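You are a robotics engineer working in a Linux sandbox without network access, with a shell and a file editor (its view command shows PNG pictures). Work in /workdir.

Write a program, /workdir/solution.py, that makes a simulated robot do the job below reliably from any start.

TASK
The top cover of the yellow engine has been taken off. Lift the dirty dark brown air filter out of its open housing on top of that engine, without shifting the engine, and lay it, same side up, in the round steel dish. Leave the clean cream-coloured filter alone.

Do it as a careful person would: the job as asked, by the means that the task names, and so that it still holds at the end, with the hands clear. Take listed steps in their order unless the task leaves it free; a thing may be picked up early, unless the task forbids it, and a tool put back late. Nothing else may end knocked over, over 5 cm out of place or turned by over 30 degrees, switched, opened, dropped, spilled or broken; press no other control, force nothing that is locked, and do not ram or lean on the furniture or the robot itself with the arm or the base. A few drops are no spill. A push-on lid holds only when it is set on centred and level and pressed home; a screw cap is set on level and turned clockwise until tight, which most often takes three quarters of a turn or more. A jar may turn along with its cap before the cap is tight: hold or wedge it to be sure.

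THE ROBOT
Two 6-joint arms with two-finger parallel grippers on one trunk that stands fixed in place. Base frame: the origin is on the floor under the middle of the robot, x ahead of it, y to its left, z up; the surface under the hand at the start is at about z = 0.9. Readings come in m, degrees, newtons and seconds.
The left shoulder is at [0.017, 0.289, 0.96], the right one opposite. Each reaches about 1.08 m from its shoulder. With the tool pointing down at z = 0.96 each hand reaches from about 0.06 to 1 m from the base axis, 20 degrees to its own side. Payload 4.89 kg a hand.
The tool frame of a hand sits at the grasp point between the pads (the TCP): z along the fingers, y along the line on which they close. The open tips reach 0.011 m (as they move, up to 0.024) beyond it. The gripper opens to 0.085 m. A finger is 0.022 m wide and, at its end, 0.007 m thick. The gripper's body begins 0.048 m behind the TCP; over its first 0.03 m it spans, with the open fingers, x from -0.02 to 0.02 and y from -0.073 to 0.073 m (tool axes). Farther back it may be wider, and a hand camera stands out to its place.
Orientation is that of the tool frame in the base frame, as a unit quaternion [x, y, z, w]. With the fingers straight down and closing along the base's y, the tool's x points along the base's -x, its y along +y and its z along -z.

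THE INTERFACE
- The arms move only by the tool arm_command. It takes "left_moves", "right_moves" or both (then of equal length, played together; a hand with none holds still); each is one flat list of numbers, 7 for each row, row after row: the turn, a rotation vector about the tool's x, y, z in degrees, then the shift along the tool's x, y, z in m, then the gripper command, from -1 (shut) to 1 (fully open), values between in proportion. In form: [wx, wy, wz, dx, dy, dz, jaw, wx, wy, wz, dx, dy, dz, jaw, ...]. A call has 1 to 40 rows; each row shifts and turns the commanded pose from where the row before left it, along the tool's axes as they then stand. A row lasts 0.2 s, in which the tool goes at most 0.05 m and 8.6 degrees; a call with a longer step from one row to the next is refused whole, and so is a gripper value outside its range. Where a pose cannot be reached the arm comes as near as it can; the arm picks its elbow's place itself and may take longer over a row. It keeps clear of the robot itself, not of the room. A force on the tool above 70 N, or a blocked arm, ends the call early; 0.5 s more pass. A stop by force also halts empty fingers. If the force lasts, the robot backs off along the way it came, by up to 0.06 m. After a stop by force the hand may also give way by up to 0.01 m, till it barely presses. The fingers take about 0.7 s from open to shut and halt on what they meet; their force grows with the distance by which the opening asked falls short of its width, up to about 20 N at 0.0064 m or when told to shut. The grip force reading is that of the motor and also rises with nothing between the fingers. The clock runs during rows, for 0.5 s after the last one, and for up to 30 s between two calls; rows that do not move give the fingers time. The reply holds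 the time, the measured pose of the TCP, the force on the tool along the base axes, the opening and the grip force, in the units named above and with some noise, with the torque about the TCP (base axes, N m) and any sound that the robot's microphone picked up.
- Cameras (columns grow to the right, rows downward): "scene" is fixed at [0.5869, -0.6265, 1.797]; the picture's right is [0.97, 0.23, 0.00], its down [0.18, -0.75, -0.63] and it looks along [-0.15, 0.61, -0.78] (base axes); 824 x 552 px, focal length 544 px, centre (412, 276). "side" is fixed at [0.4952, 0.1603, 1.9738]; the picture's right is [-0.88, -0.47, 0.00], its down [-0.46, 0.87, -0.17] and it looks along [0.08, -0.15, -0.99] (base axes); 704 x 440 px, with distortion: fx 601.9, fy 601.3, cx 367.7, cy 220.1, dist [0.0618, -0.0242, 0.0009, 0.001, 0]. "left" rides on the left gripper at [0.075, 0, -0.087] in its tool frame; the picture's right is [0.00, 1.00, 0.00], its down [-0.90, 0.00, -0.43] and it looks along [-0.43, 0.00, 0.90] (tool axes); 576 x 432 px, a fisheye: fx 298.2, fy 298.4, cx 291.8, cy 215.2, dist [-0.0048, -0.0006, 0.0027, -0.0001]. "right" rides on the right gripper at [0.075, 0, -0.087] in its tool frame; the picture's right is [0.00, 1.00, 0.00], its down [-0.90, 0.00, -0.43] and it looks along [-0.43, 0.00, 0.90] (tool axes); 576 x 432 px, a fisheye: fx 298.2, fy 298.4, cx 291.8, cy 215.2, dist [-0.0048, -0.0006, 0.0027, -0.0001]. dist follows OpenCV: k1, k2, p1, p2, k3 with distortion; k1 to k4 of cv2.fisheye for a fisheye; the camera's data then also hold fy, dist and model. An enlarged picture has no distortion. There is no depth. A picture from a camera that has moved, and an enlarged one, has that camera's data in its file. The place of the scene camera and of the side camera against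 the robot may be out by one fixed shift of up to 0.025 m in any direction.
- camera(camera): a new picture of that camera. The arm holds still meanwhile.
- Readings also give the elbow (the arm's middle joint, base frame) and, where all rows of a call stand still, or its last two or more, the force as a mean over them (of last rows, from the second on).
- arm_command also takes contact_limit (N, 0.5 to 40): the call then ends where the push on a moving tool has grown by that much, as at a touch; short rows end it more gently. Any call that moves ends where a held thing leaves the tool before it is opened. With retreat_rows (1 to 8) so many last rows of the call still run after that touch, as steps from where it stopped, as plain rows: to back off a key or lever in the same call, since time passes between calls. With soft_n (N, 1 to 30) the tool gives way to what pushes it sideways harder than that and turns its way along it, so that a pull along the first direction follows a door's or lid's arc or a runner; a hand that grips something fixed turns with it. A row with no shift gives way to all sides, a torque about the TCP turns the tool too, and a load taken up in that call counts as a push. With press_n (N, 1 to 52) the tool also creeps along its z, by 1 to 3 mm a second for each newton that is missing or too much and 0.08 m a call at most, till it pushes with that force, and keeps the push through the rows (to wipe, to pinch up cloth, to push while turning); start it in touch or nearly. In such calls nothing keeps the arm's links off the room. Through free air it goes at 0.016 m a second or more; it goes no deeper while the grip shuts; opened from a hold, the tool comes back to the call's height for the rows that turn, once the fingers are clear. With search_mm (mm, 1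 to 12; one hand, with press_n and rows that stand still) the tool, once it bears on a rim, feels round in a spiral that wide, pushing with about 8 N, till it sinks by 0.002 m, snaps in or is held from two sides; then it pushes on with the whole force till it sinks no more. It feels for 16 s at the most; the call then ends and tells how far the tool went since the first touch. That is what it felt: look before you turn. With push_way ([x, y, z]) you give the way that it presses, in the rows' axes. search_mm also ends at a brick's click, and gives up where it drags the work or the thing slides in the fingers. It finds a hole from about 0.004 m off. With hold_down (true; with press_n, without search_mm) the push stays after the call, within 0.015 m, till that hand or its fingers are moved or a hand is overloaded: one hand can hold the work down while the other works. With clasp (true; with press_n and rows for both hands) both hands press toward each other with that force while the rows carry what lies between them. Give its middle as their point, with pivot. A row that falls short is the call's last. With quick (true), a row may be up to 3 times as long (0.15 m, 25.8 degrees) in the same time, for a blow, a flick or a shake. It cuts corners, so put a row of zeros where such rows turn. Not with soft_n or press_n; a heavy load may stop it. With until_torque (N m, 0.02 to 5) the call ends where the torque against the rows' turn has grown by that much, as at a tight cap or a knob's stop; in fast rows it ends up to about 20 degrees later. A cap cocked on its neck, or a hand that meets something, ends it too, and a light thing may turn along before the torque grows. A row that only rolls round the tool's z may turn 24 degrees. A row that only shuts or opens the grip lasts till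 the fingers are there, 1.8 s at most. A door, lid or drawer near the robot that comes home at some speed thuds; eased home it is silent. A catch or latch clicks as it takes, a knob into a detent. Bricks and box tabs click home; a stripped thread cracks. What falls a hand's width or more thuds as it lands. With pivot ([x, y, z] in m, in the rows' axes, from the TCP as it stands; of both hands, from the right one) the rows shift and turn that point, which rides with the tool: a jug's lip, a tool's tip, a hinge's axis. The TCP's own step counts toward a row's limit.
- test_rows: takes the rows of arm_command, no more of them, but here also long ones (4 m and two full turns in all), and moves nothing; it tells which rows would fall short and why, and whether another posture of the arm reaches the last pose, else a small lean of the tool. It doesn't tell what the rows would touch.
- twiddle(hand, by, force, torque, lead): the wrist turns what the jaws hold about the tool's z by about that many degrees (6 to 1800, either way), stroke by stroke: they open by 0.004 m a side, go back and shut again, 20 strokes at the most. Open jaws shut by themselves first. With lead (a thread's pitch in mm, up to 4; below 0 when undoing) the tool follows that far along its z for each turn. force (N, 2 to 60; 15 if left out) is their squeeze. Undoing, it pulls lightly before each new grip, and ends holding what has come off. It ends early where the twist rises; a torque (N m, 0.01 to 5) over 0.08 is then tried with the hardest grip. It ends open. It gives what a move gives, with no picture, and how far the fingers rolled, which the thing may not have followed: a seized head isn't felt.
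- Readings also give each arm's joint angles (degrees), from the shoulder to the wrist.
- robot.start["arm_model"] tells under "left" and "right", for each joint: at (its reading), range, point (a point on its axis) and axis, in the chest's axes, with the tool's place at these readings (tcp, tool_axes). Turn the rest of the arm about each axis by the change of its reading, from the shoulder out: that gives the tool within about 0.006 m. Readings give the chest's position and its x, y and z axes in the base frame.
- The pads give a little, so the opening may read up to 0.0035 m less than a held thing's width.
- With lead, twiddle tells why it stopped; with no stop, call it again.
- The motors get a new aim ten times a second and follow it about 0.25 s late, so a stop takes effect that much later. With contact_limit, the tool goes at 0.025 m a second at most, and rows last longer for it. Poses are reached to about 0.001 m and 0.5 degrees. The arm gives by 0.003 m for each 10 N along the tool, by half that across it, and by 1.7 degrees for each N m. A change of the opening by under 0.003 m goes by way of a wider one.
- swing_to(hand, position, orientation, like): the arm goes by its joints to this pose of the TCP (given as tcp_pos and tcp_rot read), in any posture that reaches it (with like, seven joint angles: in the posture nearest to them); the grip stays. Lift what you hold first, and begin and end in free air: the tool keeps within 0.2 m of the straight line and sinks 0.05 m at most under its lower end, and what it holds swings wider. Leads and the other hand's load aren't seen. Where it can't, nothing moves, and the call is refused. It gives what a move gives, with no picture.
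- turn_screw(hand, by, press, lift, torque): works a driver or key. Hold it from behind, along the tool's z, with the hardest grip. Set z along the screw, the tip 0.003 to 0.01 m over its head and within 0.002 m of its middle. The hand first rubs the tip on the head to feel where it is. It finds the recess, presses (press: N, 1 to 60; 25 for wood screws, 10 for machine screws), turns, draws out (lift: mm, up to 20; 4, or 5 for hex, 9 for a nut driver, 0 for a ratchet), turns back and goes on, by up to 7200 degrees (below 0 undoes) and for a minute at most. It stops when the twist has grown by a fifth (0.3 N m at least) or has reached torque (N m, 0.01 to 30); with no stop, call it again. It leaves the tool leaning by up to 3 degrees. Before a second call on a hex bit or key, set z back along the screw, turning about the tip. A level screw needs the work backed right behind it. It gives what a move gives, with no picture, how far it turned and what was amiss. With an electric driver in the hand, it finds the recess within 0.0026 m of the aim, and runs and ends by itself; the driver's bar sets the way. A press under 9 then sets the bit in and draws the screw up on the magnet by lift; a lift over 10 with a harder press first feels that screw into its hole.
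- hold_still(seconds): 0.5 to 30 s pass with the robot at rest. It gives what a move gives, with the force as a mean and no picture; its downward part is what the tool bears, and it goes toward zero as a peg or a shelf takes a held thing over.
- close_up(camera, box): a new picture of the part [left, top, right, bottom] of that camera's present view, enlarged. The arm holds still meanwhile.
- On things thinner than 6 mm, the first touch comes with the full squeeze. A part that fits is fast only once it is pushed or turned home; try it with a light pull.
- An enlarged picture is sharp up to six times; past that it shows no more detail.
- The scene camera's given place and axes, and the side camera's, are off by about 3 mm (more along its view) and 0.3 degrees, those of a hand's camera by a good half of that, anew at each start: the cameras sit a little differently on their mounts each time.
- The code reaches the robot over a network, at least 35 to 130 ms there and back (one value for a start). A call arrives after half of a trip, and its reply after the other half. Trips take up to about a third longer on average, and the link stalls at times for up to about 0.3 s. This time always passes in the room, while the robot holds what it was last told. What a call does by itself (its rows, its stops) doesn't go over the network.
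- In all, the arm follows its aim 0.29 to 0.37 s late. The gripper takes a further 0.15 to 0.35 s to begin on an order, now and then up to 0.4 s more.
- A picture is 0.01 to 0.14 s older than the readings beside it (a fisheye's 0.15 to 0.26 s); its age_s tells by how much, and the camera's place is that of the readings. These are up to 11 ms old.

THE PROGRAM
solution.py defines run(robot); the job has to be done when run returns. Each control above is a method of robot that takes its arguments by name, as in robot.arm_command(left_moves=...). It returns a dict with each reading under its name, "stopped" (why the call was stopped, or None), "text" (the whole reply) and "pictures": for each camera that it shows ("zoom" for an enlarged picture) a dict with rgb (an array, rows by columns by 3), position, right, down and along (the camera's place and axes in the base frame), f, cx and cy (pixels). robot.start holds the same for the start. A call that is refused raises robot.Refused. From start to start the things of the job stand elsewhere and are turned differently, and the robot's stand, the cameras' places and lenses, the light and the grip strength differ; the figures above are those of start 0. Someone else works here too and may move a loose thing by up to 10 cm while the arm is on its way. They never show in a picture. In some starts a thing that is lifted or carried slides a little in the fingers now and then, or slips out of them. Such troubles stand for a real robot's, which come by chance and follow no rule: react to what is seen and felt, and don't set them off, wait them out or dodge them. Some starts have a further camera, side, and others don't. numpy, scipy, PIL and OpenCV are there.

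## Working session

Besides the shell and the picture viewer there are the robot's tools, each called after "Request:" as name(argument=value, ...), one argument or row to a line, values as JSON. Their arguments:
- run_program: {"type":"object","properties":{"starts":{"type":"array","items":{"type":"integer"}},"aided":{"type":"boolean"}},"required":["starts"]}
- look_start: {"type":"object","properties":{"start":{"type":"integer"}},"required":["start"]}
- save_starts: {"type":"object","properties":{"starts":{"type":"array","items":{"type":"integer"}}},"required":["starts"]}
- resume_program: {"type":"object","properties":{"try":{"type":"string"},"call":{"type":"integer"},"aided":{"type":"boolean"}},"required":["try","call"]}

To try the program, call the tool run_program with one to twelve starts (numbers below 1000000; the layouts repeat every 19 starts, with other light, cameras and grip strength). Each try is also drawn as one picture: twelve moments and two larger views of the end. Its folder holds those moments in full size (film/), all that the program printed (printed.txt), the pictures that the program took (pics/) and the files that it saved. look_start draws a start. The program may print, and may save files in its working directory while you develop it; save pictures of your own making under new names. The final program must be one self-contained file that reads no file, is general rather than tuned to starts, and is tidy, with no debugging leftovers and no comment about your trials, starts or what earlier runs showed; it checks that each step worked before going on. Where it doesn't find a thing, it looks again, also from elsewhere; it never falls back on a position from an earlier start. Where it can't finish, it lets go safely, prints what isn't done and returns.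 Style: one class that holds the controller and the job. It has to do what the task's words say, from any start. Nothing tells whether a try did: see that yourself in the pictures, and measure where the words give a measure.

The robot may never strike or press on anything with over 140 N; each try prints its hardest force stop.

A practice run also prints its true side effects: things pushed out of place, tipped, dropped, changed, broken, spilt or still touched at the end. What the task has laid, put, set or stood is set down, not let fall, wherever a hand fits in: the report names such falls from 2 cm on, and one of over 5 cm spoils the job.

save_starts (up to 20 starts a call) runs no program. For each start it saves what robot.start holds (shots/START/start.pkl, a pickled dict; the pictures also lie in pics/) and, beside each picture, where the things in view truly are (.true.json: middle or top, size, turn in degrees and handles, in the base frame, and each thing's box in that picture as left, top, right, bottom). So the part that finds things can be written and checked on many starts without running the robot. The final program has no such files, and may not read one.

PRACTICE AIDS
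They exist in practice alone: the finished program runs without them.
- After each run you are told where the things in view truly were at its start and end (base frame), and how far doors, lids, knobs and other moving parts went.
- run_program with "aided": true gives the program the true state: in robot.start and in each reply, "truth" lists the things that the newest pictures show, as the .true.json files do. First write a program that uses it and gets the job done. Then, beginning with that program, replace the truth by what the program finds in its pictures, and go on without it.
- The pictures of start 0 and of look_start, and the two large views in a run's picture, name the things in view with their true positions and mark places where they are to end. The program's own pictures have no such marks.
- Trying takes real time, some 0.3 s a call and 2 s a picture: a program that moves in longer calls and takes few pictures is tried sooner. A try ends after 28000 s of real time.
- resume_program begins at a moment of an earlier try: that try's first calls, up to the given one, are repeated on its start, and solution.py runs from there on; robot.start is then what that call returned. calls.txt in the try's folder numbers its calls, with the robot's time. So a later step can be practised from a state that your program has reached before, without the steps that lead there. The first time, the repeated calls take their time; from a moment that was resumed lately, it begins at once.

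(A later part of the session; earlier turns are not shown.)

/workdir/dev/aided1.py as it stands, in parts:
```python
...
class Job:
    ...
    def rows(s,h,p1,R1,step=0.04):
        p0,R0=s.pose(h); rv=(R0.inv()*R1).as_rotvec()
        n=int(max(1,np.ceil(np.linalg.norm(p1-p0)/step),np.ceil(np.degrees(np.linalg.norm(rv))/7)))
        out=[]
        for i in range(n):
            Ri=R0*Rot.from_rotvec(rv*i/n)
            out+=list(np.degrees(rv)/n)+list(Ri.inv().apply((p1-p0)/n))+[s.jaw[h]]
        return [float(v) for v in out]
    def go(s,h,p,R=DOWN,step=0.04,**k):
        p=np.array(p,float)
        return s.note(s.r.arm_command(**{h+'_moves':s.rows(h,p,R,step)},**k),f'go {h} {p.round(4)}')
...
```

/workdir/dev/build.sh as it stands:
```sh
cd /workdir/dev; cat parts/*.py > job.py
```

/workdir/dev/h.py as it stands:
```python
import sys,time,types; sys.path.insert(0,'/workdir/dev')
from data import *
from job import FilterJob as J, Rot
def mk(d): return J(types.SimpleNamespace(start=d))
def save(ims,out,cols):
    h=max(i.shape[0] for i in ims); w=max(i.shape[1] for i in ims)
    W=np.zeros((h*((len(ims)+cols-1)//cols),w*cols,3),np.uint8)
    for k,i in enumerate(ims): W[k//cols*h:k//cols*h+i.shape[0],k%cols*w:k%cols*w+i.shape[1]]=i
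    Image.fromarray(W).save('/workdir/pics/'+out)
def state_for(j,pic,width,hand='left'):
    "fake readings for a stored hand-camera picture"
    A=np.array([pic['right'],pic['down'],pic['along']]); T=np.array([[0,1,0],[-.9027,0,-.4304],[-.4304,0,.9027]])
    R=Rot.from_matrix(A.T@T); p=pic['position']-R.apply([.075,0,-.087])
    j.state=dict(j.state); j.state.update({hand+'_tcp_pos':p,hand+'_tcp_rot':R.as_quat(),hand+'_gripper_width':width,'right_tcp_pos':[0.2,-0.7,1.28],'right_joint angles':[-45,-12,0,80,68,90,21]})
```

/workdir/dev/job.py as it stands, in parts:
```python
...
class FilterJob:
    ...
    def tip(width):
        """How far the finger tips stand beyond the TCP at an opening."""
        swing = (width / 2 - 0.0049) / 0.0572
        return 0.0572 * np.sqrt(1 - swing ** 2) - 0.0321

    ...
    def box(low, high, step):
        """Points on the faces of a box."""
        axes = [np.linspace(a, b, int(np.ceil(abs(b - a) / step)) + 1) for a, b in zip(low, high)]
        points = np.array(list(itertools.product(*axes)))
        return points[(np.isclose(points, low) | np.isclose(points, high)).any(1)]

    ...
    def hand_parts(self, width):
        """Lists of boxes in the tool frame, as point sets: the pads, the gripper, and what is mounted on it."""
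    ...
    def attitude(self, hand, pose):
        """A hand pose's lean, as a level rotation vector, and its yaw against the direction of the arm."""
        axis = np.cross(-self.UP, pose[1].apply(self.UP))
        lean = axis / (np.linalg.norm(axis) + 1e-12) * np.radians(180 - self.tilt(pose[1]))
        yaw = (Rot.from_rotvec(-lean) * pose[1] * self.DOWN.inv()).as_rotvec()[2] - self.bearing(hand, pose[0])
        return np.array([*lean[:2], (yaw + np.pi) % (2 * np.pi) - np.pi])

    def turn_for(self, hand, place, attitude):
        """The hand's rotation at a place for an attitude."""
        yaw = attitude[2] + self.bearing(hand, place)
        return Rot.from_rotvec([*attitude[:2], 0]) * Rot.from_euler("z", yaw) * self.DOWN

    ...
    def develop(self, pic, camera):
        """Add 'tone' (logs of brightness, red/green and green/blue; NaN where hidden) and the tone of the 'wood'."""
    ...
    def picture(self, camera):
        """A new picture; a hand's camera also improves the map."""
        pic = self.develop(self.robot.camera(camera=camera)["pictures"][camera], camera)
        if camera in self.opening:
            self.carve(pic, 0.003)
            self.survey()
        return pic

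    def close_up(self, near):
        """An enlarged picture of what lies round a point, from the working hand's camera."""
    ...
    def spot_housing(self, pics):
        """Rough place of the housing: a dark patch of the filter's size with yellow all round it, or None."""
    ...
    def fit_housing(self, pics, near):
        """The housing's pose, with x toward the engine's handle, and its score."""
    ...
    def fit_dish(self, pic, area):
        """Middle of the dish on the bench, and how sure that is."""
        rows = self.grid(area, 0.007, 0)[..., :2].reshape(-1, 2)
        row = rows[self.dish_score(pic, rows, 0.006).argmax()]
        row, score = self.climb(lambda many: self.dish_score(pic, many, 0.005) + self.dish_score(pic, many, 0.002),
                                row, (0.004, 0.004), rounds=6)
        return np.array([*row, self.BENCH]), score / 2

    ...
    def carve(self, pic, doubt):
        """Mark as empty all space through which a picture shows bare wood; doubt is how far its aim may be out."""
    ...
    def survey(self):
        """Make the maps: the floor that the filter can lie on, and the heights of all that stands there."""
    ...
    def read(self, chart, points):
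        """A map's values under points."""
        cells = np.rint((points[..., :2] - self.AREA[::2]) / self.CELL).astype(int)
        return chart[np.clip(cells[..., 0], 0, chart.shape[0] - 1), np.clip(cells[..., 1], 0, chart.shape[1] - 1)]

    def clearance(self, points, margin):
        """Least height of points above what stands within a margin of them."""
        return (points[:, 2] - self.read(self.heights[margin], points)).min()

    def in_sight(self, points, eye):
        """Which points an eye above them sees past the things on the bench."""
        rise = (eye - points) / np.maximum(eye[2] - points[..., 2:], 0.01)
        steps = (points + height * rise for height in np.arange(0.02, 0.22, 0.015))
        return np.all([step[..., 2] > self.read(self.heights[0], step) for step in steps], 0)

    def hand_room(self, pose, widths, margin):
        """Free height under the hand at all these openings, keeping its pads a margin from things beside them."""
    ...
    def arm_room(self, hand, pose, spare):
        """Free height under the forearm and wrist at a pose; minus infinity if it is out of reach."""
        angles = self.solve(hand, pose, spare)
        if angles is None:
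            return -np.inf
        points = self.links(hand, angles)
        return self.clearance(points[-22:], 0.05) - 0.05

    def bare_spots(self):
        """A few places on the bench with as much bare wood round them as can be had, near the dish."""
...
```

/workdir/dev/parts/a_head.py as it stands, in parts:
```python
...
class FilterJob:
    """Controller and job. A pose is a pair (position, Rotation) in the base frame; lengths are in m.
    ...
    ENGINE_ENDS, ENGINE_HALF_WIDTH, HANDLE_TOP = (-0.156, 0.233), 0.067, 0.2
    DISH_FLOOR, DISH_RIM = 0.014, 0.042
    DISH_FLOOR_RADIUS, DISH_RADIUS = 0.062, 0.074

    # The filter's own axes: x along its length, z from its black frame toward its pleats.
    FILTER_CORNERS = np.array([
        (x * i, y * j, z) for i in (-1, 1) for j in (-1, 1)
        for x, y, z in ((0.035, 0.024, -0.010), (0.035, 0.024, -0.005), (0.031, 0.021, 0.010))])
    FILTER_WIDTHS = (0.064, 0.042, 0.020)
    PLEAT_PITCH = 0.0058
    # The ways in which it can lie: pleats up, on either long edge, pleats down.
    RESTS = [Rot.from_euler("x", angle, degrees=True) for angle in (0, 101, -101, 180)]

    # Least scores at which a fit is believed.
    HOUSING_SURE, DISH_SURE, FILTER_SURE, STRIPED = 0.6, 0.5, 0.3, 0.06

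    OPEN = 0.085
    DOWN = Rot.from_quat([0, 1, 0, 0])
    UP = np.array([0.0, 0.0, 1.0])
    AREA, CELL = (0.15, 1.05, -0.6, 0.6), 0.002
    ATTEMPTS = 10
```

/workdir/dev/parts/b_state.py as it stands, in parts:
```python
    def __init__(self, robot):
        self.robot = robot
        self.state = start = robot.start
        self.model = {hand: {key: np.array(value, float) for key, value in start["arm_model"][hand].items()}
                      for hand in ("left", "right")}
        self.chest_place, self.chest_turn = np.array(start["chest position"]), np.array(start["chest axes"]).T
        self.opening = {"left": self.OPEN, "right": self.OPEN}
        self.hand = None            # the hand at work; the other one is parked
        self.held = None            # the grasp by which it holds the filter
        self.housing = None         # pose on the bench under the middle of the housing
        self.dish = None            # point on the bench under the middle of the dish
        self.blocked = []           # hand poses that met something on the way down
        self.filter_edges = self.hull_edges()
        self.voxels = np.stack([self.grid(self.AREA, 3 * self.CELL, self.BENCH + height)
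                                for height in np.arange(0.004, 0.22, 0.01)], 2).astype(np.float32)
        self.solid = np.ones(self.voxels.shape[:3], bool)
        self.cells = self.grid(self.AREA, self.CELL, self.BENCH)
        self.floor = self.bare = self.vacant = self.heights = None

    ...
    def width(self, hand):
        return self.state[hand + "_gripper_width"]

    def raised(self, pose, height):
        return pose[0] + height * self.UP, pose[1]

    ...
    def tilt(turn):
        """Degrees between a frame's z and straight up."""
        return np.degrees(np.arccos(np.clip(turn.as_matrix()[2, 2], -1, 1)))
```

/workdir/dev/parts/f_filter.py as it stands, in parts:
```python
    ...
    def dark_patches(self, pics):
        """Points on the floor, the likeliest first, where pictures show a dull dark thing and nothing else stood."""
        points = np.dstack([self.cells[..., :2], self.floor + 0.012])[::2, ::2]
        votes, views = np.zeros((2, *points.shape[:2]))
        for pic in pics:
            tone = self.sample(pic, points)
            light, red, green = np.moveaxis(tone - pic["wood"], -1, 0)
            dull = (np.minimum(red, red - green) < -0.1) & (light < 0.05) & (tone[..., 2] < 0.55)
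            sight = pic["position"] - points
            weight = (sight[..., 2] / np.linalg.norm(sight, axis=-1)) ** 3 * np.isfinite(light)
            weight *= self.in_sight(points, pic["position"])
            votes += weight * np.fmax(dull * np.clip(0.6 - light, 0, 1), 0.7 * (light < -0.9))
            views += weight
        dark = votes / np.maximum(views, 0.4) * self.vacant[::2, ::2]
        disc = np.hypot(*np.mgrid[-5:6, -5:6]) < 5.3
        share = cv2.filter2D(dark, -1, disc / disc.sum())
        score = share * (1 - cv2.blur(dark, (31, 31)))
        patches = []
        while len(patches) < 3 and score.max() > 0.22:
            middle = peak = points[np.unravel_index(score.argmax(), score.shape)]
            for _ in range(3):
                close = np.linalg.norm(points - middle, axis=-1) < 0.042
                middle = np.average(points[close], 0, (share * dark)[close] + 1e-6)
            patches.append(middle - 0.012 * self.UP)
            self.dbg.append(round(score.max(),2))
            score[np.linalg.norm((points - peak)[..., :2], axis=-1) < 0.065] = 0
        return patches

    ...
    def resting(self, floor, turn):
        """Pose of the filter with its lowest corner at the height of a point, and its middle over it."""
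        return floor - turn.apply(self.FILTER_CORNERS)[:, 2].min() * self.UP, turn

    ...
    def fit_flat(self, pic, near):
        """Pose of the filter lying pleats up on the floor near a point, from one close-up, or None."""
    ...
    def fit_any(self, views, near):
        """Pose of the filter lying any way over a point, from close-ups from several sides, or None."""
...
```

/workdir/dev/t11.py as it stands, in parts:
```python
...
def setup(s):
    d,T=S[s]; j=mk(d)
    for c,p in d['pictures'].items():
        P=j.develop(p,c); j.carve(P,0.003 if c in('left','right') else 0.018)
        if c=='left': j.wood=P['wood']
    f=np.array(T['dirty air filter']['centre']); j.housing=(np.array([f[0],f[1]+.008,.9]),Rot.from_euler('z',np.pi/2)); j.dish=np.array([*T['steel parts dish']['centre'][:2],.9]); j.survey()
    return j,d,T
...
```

```bash
cd /workdir/dev; cat > parts/h_plan.py <<'EOF'
    # ------------------------------------------------------------------ planning

    def effort(self, hand, pose):
        """Cost of an awkward yaw and of a change of hands."""
        return 4 * abs(self.attitude(hand, pose)[2]) + 15 * (hand != (self.hand or "left"))

    def reachable(self, hand, pose):
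        """Whether an arm gets to a pose and to the one above it, clear of the things and of its joints' ends."""
        return all(self.arm_room(hand, self.raised(pose, height), 12) > 0 for height in (0, self.HOVER))

    def viewpoint(self, point, earlier):
        """A hand and a pose for it that show a point well, from another side than the earlier pictures do."""
        sides = [(pic["position"] - point) / np.linalg.norm(pic["position"] - point) for pic in earlier]
        options = []
        for hand, distance, lean, yaw in itertools.product([self.hand] if self.held else self.opening,
                                                           (0.19, 0.26, 0.34), (0, 12, 24), range(0, 360, 40)):
            turn = Rot.from_euler("ZY", (yaw, -lean), degrees=True) * self.DOWN
            side = -turn.apply(self.CLEAR_VIEW)
            pose = (point + distance * side - turn.apply(self.CAMERA), turn)
            apart = min([35] + [np.degrees(np.arccos(min(side @ other, 1))) for other in sides])
            swing = (turn * self.pose(hand)[1].inv()).magnitude()
            cost = 80 * distance + 0.2 * lean + 2 * swing + 2 * self.effort(hand, pose) - 1.5 * apart
            options.append((cost, hand, pose, point + distance * side))
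        for _, hand, pose, eye in sorted(options, key=lambda option: option[0]):
            if (self.in_sight(point + 0.025 * self.UP, eye) and self.hand_room(pose, [self.OPEN], 0.01) > 0.035
                    and self.arm_room(hand, pose, 12) > 0.01):
                return hand, pose
        raise RuntimeError(f"no hand can look at {np.round(point, 2)}")

    def way_in(self, centred, axis, top):
        """How the hand gets round the filter from above, or None: its opening and the poses to go through.

        Where the filter lies against a wall, one finger comes down over the wall and pushes it away by its top.
        """
        place, turn = centred
        closing, frame = turn.as_matrix()[:, 1], 2 * self.FILTER_CORNERS[:, axis].max()
        openings = (min(self.OPEN, frame + 0.024), frame + 0.01)
        choices = itertools.product((0.006, 0.002), openings, (0, 0.005, -0.005, 0.011, -0.011, 0.017, -0.017, 0.022, -0.022))
        for margin, opening, shift in sorted(choices, key=lambda c: abs(c[2]) - 2 * c[0] - c[1]):
            final = (place + shift * closing, turn)
            if (any(np.linalg.norm(final[0] - at) < 0.004 and (turn * to.inv()).magnitude() < 0.3 for at, to in self.blocked)
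                    or self.hand_room(final, np.linspace(opening, self.FILTER_WIDTHS[axis], 4), margin) < 0.002):
                continue
            play = (opening - frame) / 2 - 0.002
            if abs(shift) <= play:
                return opening, [final]
            entry = (place + np.sign(shift) * min(play, 0.003) * closing, turn)
            lift = max(0, 0.001 - self.hand_room(entry, [opening], 0.002))
            if place[2] + lift + self.lowest_tip(turn, opening) < top - 0.002:
                return opening, [self.raised(entry, lift), self.raised(final, lift), final]
        return None

    def lowest_tip(self, turn, width):
        """Height of the lowest corner of the pads against the TCP."""
        return turn.apply(np.concatenate(self.hand_parts(round(width, 3))[0]))[:, 2].min()

    def grasps(self, pose, rest):
        """Grasps, the easiest first, with which the filter can be turned so that it comes to lie in a given way."""
        place, turn = pose
        top = place[2] + turn.apply(self.FILTER_CORNERS)[:, 2].max()
        options = []
        for axis, sign, lean in itertools.product(range(3), (1, -1), self.LEANS):
            closing = sign * turn.as_matrix()[:, axis]
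            if abs(closing[2]) > 0.6:
                continue
            down = (closing * closing[2] - self.UP) / np.sqrt(1 - closing[2] ** 2)
            along = Rot.from_rotvec(closing * np.radians(lean)).apply(down)
            hand_turn = Rot.from_matrix(np.column_stack([np.cross(closing, along), closing, along]))
            # What the hand's lean can't make up is left to the filter, which rocks flat once it is let go.
            last_turn = rest * turn.inv() * hand_turn
            last_lean = 180 - self.tilt(last_turn)
            slack = np.clip(last_lean - 39, 0, 22 if self.tilt(rest) < 1 else 0)
            if last_lean - slack > 55:
                continue
            hinge = np.cross(last_turn.apply(self.UP), -self.UP)
            lying = Rot.from_rotvec(hinge / (np.linalg.norm(hinge) + 1e-9) * np.radians(slack)) * rest
            for hand, (depth, shallow) in itertools.product(self.opening, ((0.002, 0), (-0.003, 8), (-0.008, 20))):
                centred = (place + (depth - self.tip(self.FILTER_WIDTHS[axis])) * along, hand_turn)
                cost = (lean ** 2 + last_lean ** 2) / 60 + 15 * axis + shallow + self.effort(hand, centred)
                options.append((cost, hand, centred, axis, down, lying))
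        for _, hand, centred, axis, down, lying in sorted(options, key=lambda option: option[0]):
            if centred[0][2] + self.lowest_tip(centred[1], self.FILTER_WIDTHS[axis]) > top - 0.0065:
                continue
            way = self.way_in(centred, axis, top)
            if way and self.reachable(hand, way[1][-1]):
                inside = (centred[1].inv().apply(place - centred[0]), centred[1].inv() * turn)
                yield SimpleNamespace(
                    hand=hand, opening=way[0], poses=way[1], down=down, width=self.FILTER_WIDTHS[axis], inside=inside,
                    rest=rest, lying=lying, load=inside[0] + inside[1].apply(self.box(*self.FILTER_BOX, 0.012)))

    def set_downs(self, grasp, spots):
        """Hand poses, the easiest first, that lay a grasped filter on one of the spots, each with the filter's pose."""
        options = []
        for (order, spot), yaw in itertools.product(enumerate(spots), range(0, 360, 20)):
            floor, spin = np.append(spot[:2], self.read(self.floor, spot)), Rot.from_euler("z", yaw, degrees=True)
            place, turn = self.resting(floor, spin * grasp.lying)
            hand_turn = turn * grasp.inside[1].inv()
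            pose = (place - hand_turn.apply(grasp.inside[0]), hand_turn)
            options.append((3 * order + self.effort(grasp.hand, pose), pose, self.resting(floor, spin * grasp.rest)))
        for _, pose, result in sorted(options, key=lambda option: option[0]):
            if (self.hand_room(pose, (grasp.width, grasp.width + self.RELEASE), 0.006) > 0.001
                    and self.reachable(grasp.hand, pose)):
                yield pose, result

    def plan(self, pose, goals):
        """The next grasp and set-down on a way to the first of the goals, or None.

        A goal is a way of lying and the spots for it. A later one is only taken as a step toward an earlier one.
        """
        for rank, (rest, spots) in enumerate(goals):
            if self.tilt(rest) > self.tilt(pose[1]) + 45:
                continue
            dead_ends = []
            for grasp in itertools.islice(self.grasps(pose, rest), 12):
                for target, result in self.set_downs(grasp, spots):
                    key = np.concatenate([result[0], result[1].as_matrix()[:, 0]]).round(2).tolist()
                    if key in dead_ends or len(dead_ends) > 12:
                        continue
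                    if rank == 0 or self.plan(result, goals[:rank]):
                        return grasp, target, rank == 0
                    dead_ends.append(key)
        return None

EOF
cat > parts/i_move.py <<'EOF'
    # ------------------------------------------------------------------ moving

    def follow(self, hand, poses, step=0.045, **options):
        """Take the tool through poses in rows of at most a length; gives why it was stopped, or None."""
        rows, (place, turn) = [], self.pose(hand)
        for next_place, next_turn in poses:
            spin = (turn.inv() * next_turn).as_rotvec()
            count = int(max(np.linalg.norm(next_place - place) / step, np.degrees(np.linalg.norm(spin)) / 8)) + 1
            for index in range(count):
                shift = (turn * Rot.from_rotvec(spin * index / count)).inv().apply((next_place - place) / count)
                rows.append([*np.degrees(spin / count), *shift, 2 * self.opening[hand] / self.OPEN - 1])
            place, turn = next_place, next_turn
        for first in range(0, len(rows), 40):
            moves = {hand + "_moves": np.ravel(rows[first:first + 40]).tolist()}
            self.state = self.robot.arm_command(**moves, **options)
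            self.trace(hand)
            if self.held and hand == self.hand:
                self.check_hold()
            if self.state["stopped"]:
                return self.state["stopped"]
        return None

    def check_hold(self):
        """Note where the filter has been carried, and raise if it has left the fingers."""
        self.trail = [self.trail[0], self.pose(self.hand)[0]]
        if self.width(self.hand) < 0.6 * self.held.width or "left the tool" in (self.state["stopped"] or ""):
            self.held, self.fallen = None, True
            raise RuntimeError("the filter slipped out of the fingers")

    def grip(self, opening):
        self.opening[self.hand] = opening
        self.state = self.robot.arm_command(**{self.hand + "_moves": [0] * 6 + [2 * opening / self.OPEN - 1]})

    def route(self, hand, goal):
        """Poses that lead to a goal over the things on the bench; with the filter in hand, no higher than need be."""
        start, base = self.pose(hand), self.base(hand)
        first, last = self.attitude(hand, start), self.attitude(hand, goal)
        count = int(max(np.linalg.norm((goal[0] - start[0])[:2]) / 0.028, np.linalg.norm(last - first) / 0.09)) + 2
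        places = np.linspace(start[0], goal[0], count)
        radii = np.linalg.norm((places - base)[:, :2], axis=1, keepdims=True)
        places[:, :2] = base[:2] + (places - base)[:, :2] * np.maximum(1, min(0.36, *radii[[0, -1], 0]) / radii)
        turns = [self.turn_for(hand, place, way) for place, way in zip(places, np.linspace(first, last, count))]
        carrying = self.held and hand == self.hand
        if carrying:
            places[1:-1, 2] = min(start[0][2], goal[0][2])
        for place, turn in zip(places, turns):
            room = self.hand_room((place, turn), [self.width(hand)], 0.01)
            if carrying:
                room = min(room, self.clearance(place + turn.apply(self.held.load), 0.01))
            place[2] += max(0, 0.018 - room)
            room = self.arm_room(hand, (place, turn), 0)
            if np.isfinite(room):
                place[2] += max(0, 0.005 - room)
        apart = np.abs(np.subtract.outer(np.arange(count), np.arange(count)))
        places[:, 2] = (places[:, 2] - 0.033 * np.maximum(apart - 1, 0) - 0.005 * (apart > 0)).max(1)
        poses = list(zip(places, turns))
        return poses[int(places[0, 2] < start[0][2] + 0.002):] + [goal] * int(places[-1, 2] > goal[0][2] + 1e-6)

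    def travel(self, hand, goal):
        """Go to a pose in free air, and check that the hand got there."""
        stopped = self.follow(hand, self.route(hand, goal))
        place, turn = self.pose(hand)
        if stopped or np.linalg.norm(place - goal[0]) > 0.008 or (turn * goal[1].inv()).magnitude() > 0.08:
            raise RuntimeError(f"the {hand} hand didn't get to {np.round(goal[0], 2)}: {stopped or 'it fell short'}")

    def feel(self, pose):
        """Go slowly toward a pose until the hand meets something; gives how far short of it that was, or None."""
        stopped = self.follow(self.hand, [pose], 0.005, contact_limit=4)
        return np.linalg.norm(self.pose(self.hand)[0] - pose[0]) if stopped else None

    def use(self, hand):
        """Make a hand the working one, and park the other out to its own side."""
        if hand != self.hand:
            idle, side = ("right", -1) if hand == "left" else ("left", 1)
            place = self.base(idle) + (0.33, 0.3 * side, 0.32)
            self.travel(idle, (place, self.turn_for(idle, place, np.zeros(3))))
            self.hand = hand

    def look_at(self, point, earlier=()):
        """Bring a hand's camera over a point and take a picture."""
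        hand, pose = self.viewpoint(point, earlier)
        self.use(hand)
        self.travel(hand, pose)
        return self.picture(hand)

EOF
cat > parts/j_job.py <<'EOF'
    # ------------------------------------------------------------------ the job

    def on_floor(self, point):
        return np.append(point[:2], self.read(self.floor, point))

    def search_points(self, z):
        """Points over the bench for a hand's camera to look at when the other pictures don't show a thing."""
        return [np.array([x, y, z]) for x, y in ((0.55, 0.0), (0.68, 0.2), (0.5, -0.25), (0.7, -0.15))]

    def find_housing(self, pics):
        """Find the housing roughly in the pictures, else in new ones, and measure it from above."""
        for point in self.search_points(self.BENCH + self.TRAY_TOP) + [None]:
            near = self.spot_housing(pics)
            earlier = []
            while near is not None and len(earlier) < 2:
                earlier.append(self.look_at(near, earlier))
                pose, score = self.fit_housing(earlier[-1:], near)
                self.log('housing', score, 0, 0, pose)
                if score > self.HOUSING_SURE:
                    self.housing, self.trail = pose, [near]
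                    return self.survey()
            if point is not None:
                pics = [self.look_at(point), self.picture("scene")]
        raise RuntimeError("the engine's open housing wasn't found")

    def find_dish(self, pics):
        """Find the dish in the pictures, else in new ones."""
        for point in [self.dish] * (self.dish is not None) + self.search_points(self.BENCH) + [None]:
            for pic in pics:
                middle, score = self.fit_dish(pic, self.AREA)
                self.log('dish', score, 0, 0, (middle, self.DOWN))
                if score > self.DISH_SURE:
                    self.dish = middle
                    return self.survey()
            if point is not None:
                pics = [self.look_at(point), self.picture("scene")]
        raise RuntimeError("the steel dish wasn't found")

    def dish_shift(self, pic):
        """Measure the dish again; gives how far it is from where it was thought to be."""
        before = self.dish
        middle, score = self.fit_dish(pic, (before[0] - 0.13, before[0] + 0.13, before[1] - 0.13, before[1] + 0.13))
        self.log('dish again', score, 0, 0, (middle, self.DOWN))
        if score > self.DISH_SURE * (0.6 if np.linalg.norm(middle - before) < 0.01 else 1):
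            self.dish = middle
            self.survey()
        else:
            self.find_dish([])
        return np.linalg.norm(self.dish - before)

    def study(self, near, pic, aim):
        """Pose of the filter at a dark patch, or None if it is something else; the hand has just looked at aim."""
        if np.linalg.norm(near - aim) > 0.04:
            pic = self.look_at(near)
            near = min(self.dark_patches([pic]) + [near + (0.05, 0, 0)], key=lambda patch: np.linalg.norm(patch - near))
        if np.linalg.norm((near - self.dish)[:2]) < 0.13:
            self.dish_shift(pic)
        views = [self.close_up(near + 0.01 * self.UP)]
        pose = None if self.fallen else self.fit_flat(views[0], near)
        if pose:
            return pose
        while len(views) < 3:
            hand, viewpoint = self.viewpoint(near, views)
            self.use(hand)
            self.travel(hand, viewpoint)
            views.append(self.close_up(near + 0.01 * self.UP))
        return self.fit_any(views, near)

    def find_filter(self):
        """Look for the dirty filter where it was last, then all over the bench."""
        first, last = self.trail[0], self.trail[-1]
        points = np.linspace(last, first, int(np.linalg.norm((last - first)[:2]) / 0.14) + 1)
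        for aims in (points, [self.housing[0], self.dish, (self.housing[0] + self.dish) / 2]):
            aims = [self.on_floor(aim) for aim in aims]
            pics = [self.look_at(aim) for aim in aims]
            pic, aim = pics[-1], aims[-1]
            for near in self.dark_patches(pics + [self.picture("scene")] * (len(aims) > 1)):
                pose = self.study(near, pic, aim)
                if pose:
                    self.trail = [pose[0]]
                    return pose
                aim = aim + np.inf
        raise RuntimeError("the dirty filter wasn't found")

    def lies_flat(self, pose):
        return self.tilt(pose[1]) < 8 and abs(pose[0][2] - 0.01 - self.read(self.floor, pose[0])) < 0.005

    def pick(self, grasp, pose):
        """Take hold of the filter and lift it."""
        self.use(grasp.hand)
        self.opening[self.hand] = grasp.opening
        place, turn = grasp.poses[0]
        self.travel(self.hand, (place - self.HOVER * grasp.down, turn))
        if not self.fallen and self.tilt(turn) > 155:
            now = self.fit_flat(self.close_up(pose[0]), pose[0])
            if (now is None or np.linalg.norm(now[0] - pose[0]) > 0.005
                    or abs(now[1].apply([1, 0, 0]) @ pose[1].apply([0, 1, 0])) > 0.12):
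                raise RuntimeError("the filter isn't where it was")
        for stage in grasp.poses:
            short = self.feel(stage)
            if short is not None and short > 0.0035:
                self.blocked.append(grasp.poses[-1])
                raise RuntimeError("the fingers met something on their way round the filter")
            if short is not None:
                self.follow(self.hand, [self.raised(self.pose(self.hand), 0.0012)])
        self.grip(0)
        if not grasp.width - 0.006 < self.width(self.hand) < grasp.width + 0.009:
            self.fallen = True
            self.grip(grasp.opening)
            raise RuntimeError("the fingers didn't shut on the filter's sides")
        self.held, self.laid = grasp, False
        if self.follow(self.hand, [self.raised(self.pose(self.hand), 0.03)], 0.005, contact_limit=12):
            raise RuntimeError("the filter caught on something")

    def lay(self, target):
        """Lower the held filter from above a hand pose until it bears; gives how much higher than planned that is."""
        if self.feel(self.raised(target, -0.012)) is None:
            raise RuntimeError("nothing was felt under the filter")
        return self.pose(self.hand)[0][2] - target[0][2]

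    def release(self):
        """Open the fingers a little, rise clear, and open them fully."""
        self.held = None
        self.grip(min(self.OPEN, max(self.opening[self.hand], self.width(self.hand) + self.RELEASE)))
        self.follow(self.hand, [self.raised(self.pose(self.hand), self.HOVER)], 0.015)
        self.opening[self.hand] = self.OPEN

    def put(self, target, into_dish):
        """Carry the filter to a hand pose and set it down; over the dish, aim anew while that is off."""
        for _ in range(5):
            self.travel(self.hand, self.raised(target, self.HOVER))
            steady = not into_dish or self.dish_shift(self.picture(self.hand)) < 0.005
            if steady and np.linalg.norm(self.pose(self.hand)[0] - self.raised(target, self.HOVER)[0]) < 0.008:
                if self.lay(target) < 0.012 or not into_dish or self.dish_shift(self.picture(self.hand)) < 0.008:
                    self.trail = [self.pose(self.hand)[0] + target[1].apply(self.held.inside[0])]
                    self.laid, self.fallen = into_dish, not into_dish
                    return self.release()
                self.follow(self.hand, [self.raised(self.pose(self.hand), self.HOVER)])
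            target = next(self.set_downs(self.held, [self.dish]), [None])[0]
            if target is None:
                break
        raise RuntimeError("the filter couldn't be set down in the dish")

    def let_go(self):
        """Leave the hand empty and free, setting a held filter back where it was taken from."""
        try:
            if self.held:
                back = self.held.poses[-1]
                self.travel(self.hand, self.raised(back, 0.03))
                self.lay(back)
        except (RuntimeError, self.robot.Refused) as trouble:
            print("While setting the filter back:", trouble)
            if self.held:
                self.feel(self.raised(self.pose(self.hand), self.BENCH - self.pose(self.hand)[0][2]))
        if self.held:
            self.trail, self.fallen = [self.pose(self.hand)[0]], True
            self.release()
        elif self.hand:
            self.follow(self.hand, [self.raised(self.pose(self.hand), 0.02)])
            self.opening[self.hand] = self.OPEN

    def step(self, pics):
        """Look, and move the filter once if that is still needed; gives whether the job is done."""
        if self.dish is None:
            self.find_dish([pics[camera] for camera in ("right", "left", "scene")])
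        if self.housing is None:
            self.find_housing(list(pics.values()))
        pose = self.find_filter()
        if self.laid and self.lies_flat(pose) and np.linalg.norm((pose[0] - self.dish)[:2]) < 0.03:
            return True
        spots = self.bare_spots()
        plan = self.plan(pose, [(self.RESTS[0], [self.dish])] + [(rest, spots) for rest in self.RESTS])
        if plan is None:
            self.blocked = []
            raise RuntimeError("no clear way to take hold of the filter was found")
        grasp, target, into_dish = plan
        self.logplan(grasp, target, into_dish)
        self.pick(grasp, pose)
        self.put(target, into_dish)
        return False

    def run(self):
        pics = {camera: self.develop(pic, camera) for camera, pic in self.robot.start["pictures"].items()}
        for camera, pic in pics.items():
            self.carve(pic, 0.003 if camera in self.opening else 0.018)
        self.wood = pics["left"]["wood"]
        self.survey()
        done, trouble = False, "it didn't come to lie flat there"
        for _ in range(self.ATTEMPTS):
            try:
                done = self.step(pics)
            except (RuntimeError, self.robot.Refused) as error:
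                trouble = error
                print("Looking again:", trouble)
                self.let_go()
            if done:
                break
        if self.hand:
            place, turn = self.pose(self.hand)
            self.follow(self.hand, [self.raised((place, turn), np.clip(self.BENCH + 0.22 - place[2], 0, 0.1))])
        print("Done: the dirty filter lies in the dish, pleats up." if done else
              f"Not done: the dirty filter isn't seen to lie pleats up in the dish ({trouble}).")

EOF
cat > parts/z_log.py <<'EOF'
    def log(self, tag, score, a, b, pose):
        print(f'   {tag} {score:.2f}' + (f' pl {a:.2f} dk {b:.2f}' if b else ''), np.round(pose[0], 4), np.round(pose[1].as_euler('ZYX', degrees=True)) if 'dish' not in tag else '')

    def logplan(self, g, target, into):
        print('   plan', g.hand, 'w', g.width, 'open', round(g.opening, 3), 'n', len(g.poses), g.poses[-1][0].round(4), np.degrees(self.attitude(g.hand, g.poses[-1])).round(), '->', target[0].round(3), np.degrees(self.attitude(g.hand, target)).round(), 'dish' if into else f'rest {self.tilt(g.rest):.0f}')

    def trace(self, hand):
        s = self.state
        if s['stopped']: print('   stop', s['clock'], s['stopped'][:30], s[hand + '_tcp_pos'], s[hand + '_force'], s[hand + '_gripper_width'])


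def run(robot):
    FilterJob(robot).run()
EOF
python3 - <<'EOF'
p='parts/a_head.py'; s=open(p).read()
s=s.replace('''    FILTER_WIDTHS = (0.064, 0.042, 0.020)
''','''    FILTER_BOX = ((-0.035, -0.024, -0.010), (0.035, 0.024, 0.010))
    FILTER_WIDTHS = (0.064, 0.042, 0.020)
''').replace('''    OPEN = 0.085
''','''    # The hand: its full opening, how much it opens to let go, and in the tool frame its camera
    # and a line of sight from there that passes clear of the fingers.
    OPEN, RELEASE = 0.085, 0.016
    CAMERA, CLEAR_VIEW = np.array([0.075, 0, -0.087]), np.array([-0.242, 0, 0.970])
    LEANS = (0, 6, -6, 12, -12, 20, -20, 30, -30, 36, -36, 41, -41, 46, -46, 52, -52)
    HOVER = 0.05
''').replace('ATTEMPTS = 10','ATTEMPTS = 12')
open(p,'w').write(s)
p='parts/b_state.py'; s=open(p).read()
s=s.replace('''        self.blocked = []''','''        self.trail = []             # where the filter was last seen, and how far it was carried from there
        self.fallen = False         # it may lie in another way than flat and pleats up
        self.laid = False           # it was set down in the dish by hand
        self.blocked = []''').replace('self.floor = self.bare','self.wood = self.floor = self.bare')
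open(p,'w').write(s)
p='parts/f_filter.py'; s=open(p).read()
s=s.replace('            self.dbg.append(round(score.max(),2))\n','')
s=s.replace('''        patches = []
        while len(patches) < 3 and score.max() > 0.22:''','''        way = np.linspace(self.trail[0], self.trail[-1], 8)[:, None, None, :2]
        score *= 0.6 + 0.4 * np.exp(-np.linalg.norm(points[..., :2] - way, axis=-1).min(0) ** 2 / 0.15 ** 2)
        patches = []
        while len(patches) < 3 and score.max() > 0.22:''')
open(p,'w').write(s)
EOF
sh build.sh
cat > t13.py <<'EOF'
from t11 import *
for s in range(19):
    j,d,T=setup(s); j.hand='left'; f=np.array(T['dirty air filter']['centre']); t=time.time()
    h,v=j.viewpoint(f+[0,0,.006],[]); print(s,'view',h,(v[0]-f).round(3),np.degrees(j.attitude(h,v)).round(),round(time.time()-t,1))
    for dy,dx,yaw in ((0,0,90),)+(((.075,.01,90),(-.055,-.01,100),(0.0,0,20)) if s%6==0 else ()):
        t=time.time(); sp=j.bare_spots(); p=j.plan((f+[dx,dy,0],Rot.from_euler('z',yaw,degrees=True)),[(j.RESTS[0],[j.dish])]+[(r,sp) for r in j.RESTS])
        print(round(time.time()-t,1),dy,end=''); j.logplan(*p) if p else print(' none')
EOF
python3 t13.py
```

```text
0 view left [0.029 0.    0.103] [ 0. -0. 19.] 0.1
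0.2 0   plan left w 0.064 open 0.085 n 1 [0.707 0.19  1.097] [ 0. -0. 20.] -> [ 0.448 -0.296  0.94 ] [ 0. -0. -8.] dish
0.2 0.075   plan left w 0.064 open 0.085 n 3 [0.717 0.243 1.097] [ 0. -0. 15.] -> [ 0.448 -0.296  0.94 ] [ 0. -0. -8.] dish
0.3 -0.055   plan left w 0.064 open 0.085 n 3 [0.694 0.152 1.097] [ 0. -0. 33.] -> [ 0.448 -0.296  0.94 ] [ 0. -0. -8.] dish
1.0 0.0   plan left w 0.042 open 0.072 n 1 [0.707 0.19  1.102] [ 0. -0. 40.] -> [ 0.448 -0.296  0.945] [ 0. -0.  2.] dish
1 view left [0.029 0.    0.103] [ 0. -0. 19.] 0.1
0.2 0   plan left w 0.064 open 0.085 n 1 [0.707 0.19  1.097] [ 0. -0. 20.] -> [ 0.378 -0.064  0.94 ] [ 0. -0.  7.] dish
2 view left [0.029 0.    0.103] [ 0. -0. 18.] 0.1
0.2 0   plan left w 0.064 open 0.085 n 1 [0.757 0.19  1.097] [ 0. -0. 18.] -> [ 0.414 -0.046  0.94 ] [ 0. -0.  3.] dish
3 view left [0.029 0.    0.103] [ 0. -0. 19.] 0.1
0.3 0   plan left w 0.064 open 0.085 n 1 [0.707 0.19  1.097] [ 0. -0. 20.] -> [0.33  0.003 0.94 ] [ 0. -0.  7.] dish
4 view left [0.029 0.    0.103] [ 0. -0. 18.] 0.1
0.2 0   plan left w 0.064 open 0.085 n 1 [0.757 0.19  1.097] [ 0. -0. 18.] -> [0.544 0.044 0.94 ] [ 0. -0.  8.] dish
5 view left [0.029 0.    0.103] [ 0. -0. 18.] 0.1
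0.2 0   plan left w 0.064 open 0.085 n 1 [0.757 0.19  1.097] [ 0. -0. 18.] -> [ 0.381 -0.045  0.94 ] [ 0. -0.  5.] dish
6 view left [0.008 0.    0.107] [  0. -12.  17.] 0.1
0.3 0   plan left w 0.064 open 0.085 n 1 [0.807 0.19  1.097] [ 0. -0. 17.] -> [ 0.584 -0.01   0.94 ] [ 0. -0.  9.] dish
0.3 0.075   plan left w 0.064 open 0.085 n 3 [0.817 0.243 1.097] [ 0. -0. 13.] -> [ 0.584 -0.01   0.94 ] [ 0. -0.  9.] dish
0.2 -0.055   plan left w 0.064 open 0.085 n 3 [0.794 0.152 1.097] [ 0. -0. 30.] -> [ 0.584 -0.01   0.94 ] [ 0. -0.  9.] dish
0.8 0.0   plan left w 0.042 open 0.072 n 1 [0.807 0.19  1.102] [ 0. -0. 37.] -> [ 0.584 -0.01   0.945] [ 0. -0. -1.] dish
7 view left [0.008 0.    0.107] [  0. -12.  13.] 0.1
0.2 0   plan left w 0.064 open 0.085 n 1 [0.807 0.24  1.097] [ 0. -0. 14.] -> [ 0.495 -0.076  0.94 ] [ 0. -0. -1.] dish
8 view left [0.008 0.    0.107] [  0. -12.  22.] 0.1
0.3 0   plan left w 0.064 open 0.085 n 1 [0.757 0.14  1.097] [ 0. -0. 22.] -> [ 0.493 -0.33   0.94 ] [ 0. -0. 10.] dish
9 view left [0.008 0.    0.107] [  0. -12.  22.] 0.1
0.3 0   plan left w 0.064 open 0.085 n 1 [0.757 0.14  1.097] [ 0. -0. 22.] -> [ 0.433 -0.09   0.94 ] [ 0. -0.  4.] dish
10 view left [0.029 0.    0.103] [ 0. -0. 18.] 0.1
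0.3 0   plan left w 0.064 open 0.085 n 1 [0.757 0.19  1.097] [ 0. -0. 18.] -> [ 0.431 -0.029  0.94 ] [ 0. -0.  0.] dish
11 view left [0.008 0.    0.107] [  0. -12.  17.] 0.1
0.3 0   plan left w 0.064 open 0.085 n 1 [0.807 0.19  1.097] [ 0. -0. 17.] -> [ 0.506 -0.005  0.94 ] [ 0. -0. -6.] dish
12 view left [0.029 0.    0.103] [ 0. -0. 19.] 0.1
0.2 0   plan left w 0.064 open 0.085 n 1 [0.707 0.19  1.097] [ 0. -0. 20.] -> [ 0.329 -0.101  0.94 ] [  0.  -0. -87.] dish
0.3 0.075   plan left w 0.064 open 0.085 n 3 [0.717 0.243 1.097] [ 0. -0. 15.] -> [ 0.329 -0.101  0.94 ] [  0.  -0. -87.] dish
0.2 -0.055   plan left w 0.064 open 0.085 n 3 [0.694 0.152 1.097] [ 0. -0. 33.] -> [ 0.329 -0.101  0.94 ] [  0.  -0. -87.] dish
0.9 0.0   plan left w 0.042 open 0.072 n 1 [0.707 0.19  1.102] [ 0. -0. 40.] -> [ 0.329 -0.101  0.945] [  0.  -0. -97.] dish
13 view left [0.008 0.    0.107] [  0. -12.  17.] 0.1
0.2 0   plan left w 0.064 open 0.085 n 1 [0.807 0.19  1.097] [ 0. -0. 17.] -> [ 0.454 -0.187  0.94 ] [ 0. -0.  7.] dish
14 view left [0.008 0.    0.107] [  0. -12.  22.] 0.1
0.2 0   plan left w 0.064 open 0.085 n 1 [0.757 0.14  1.097] [ 0. -0. 22.] -> [ 0.47  -0.206  0.94 ] [ 0. -0.  7.] dish
15 view left [0.008 0.    0.107] [  0. -12.  17.] 0.1
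0.2 0   plan left w 0.064 open 0.085 n 1 [0.807 0.19  1.097] [ 0. -0. 17.] -> [ 0.509 -0.168  0.94 ] [ 0. -0.  3.] dish
16 view left [0.029 0.    0.103] [ 0. -0. 14.] 0.0
0.2 0   plan left w 0.064 open 0.085 n 1 [0.757 0.24  1.097] [ 0. -0. 14.] -> [ 0.454 -0.248  0.94 ] [ 0. -0.  9.] dish
17 view left [0.008 0.    0.107] [  0. -12.  22.] 0.1
0.2 0   plan left w 0.064 open 0.085 n 1 [0.757 0.14  1.097] [ 0. -0. 22.] -> [ 0.386 -0.188  0.94 ] [   0.   -0. -108.] dish
18 view left [0.008 0.    0.107] [  0. -12.  17.] 0.1
0.2 0   plan left w 0.064 open 0.085 n 1 [0.807 0.19  1.097] [ 0. -0. 17.] -> [ 0.438 -0.114  0.94 ] [  0.  -0. -95.] dish
0.2 0.075   plan left w 0.064 open 0.085 n 3 [0.817 0.243 1.097] [ 0. -0. 13.] -> [ 0.438 -0.114  0.94 ] [  0.  -0. -95.] dish
0.2 -0.055   plan left w 0.064 open 0.085 n 3 [0.794 0.152 1.097] [ 0. -0. 30.] -> [ 0.438 -0.114  0.94 ] [  0.  -0. -95.] dish
1.0 0.0   plan left w 0.042 open 0.072 n 1 [0.807 0.19  1.102] [ 0. -0. 37.] -> [ 0.438 -0.114  0.945] [  0.  -0. -85.] dish
```

```bash
cd /workdir/dev; sed -i 's/((0.002, 0), (-0.003, 8)/((0.003, 0), (-0.003, 8)/' parts/h_plan.py; sh build.sh; cp job.py ../solution.py; cat > t14.py <<'EOF'
from t11 import *
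ims=[]
for s in (12,17,18,3,13,8):
    j,d,T=setup(s); x=j.heights[0]-.9
    im=cv2.applyColorMap(np.clip(x*1100,0,255).astype(np.uint8),cv2.COLORMAP_JET)[...,::-1].copy(); im[x<1e-4]=0; im[(x<1e-4)&~j.bare]=90
    for q in j.bare_spots(): cv2.circle(im,(int((q[1]+.6)/.002),int((q[0]-.15)/.002)),5,(255,255,255),1)
    ims.append(im)
save(ims,'m5.png',3)
EOF
python3 t14.py
```

```text
(no output)
```

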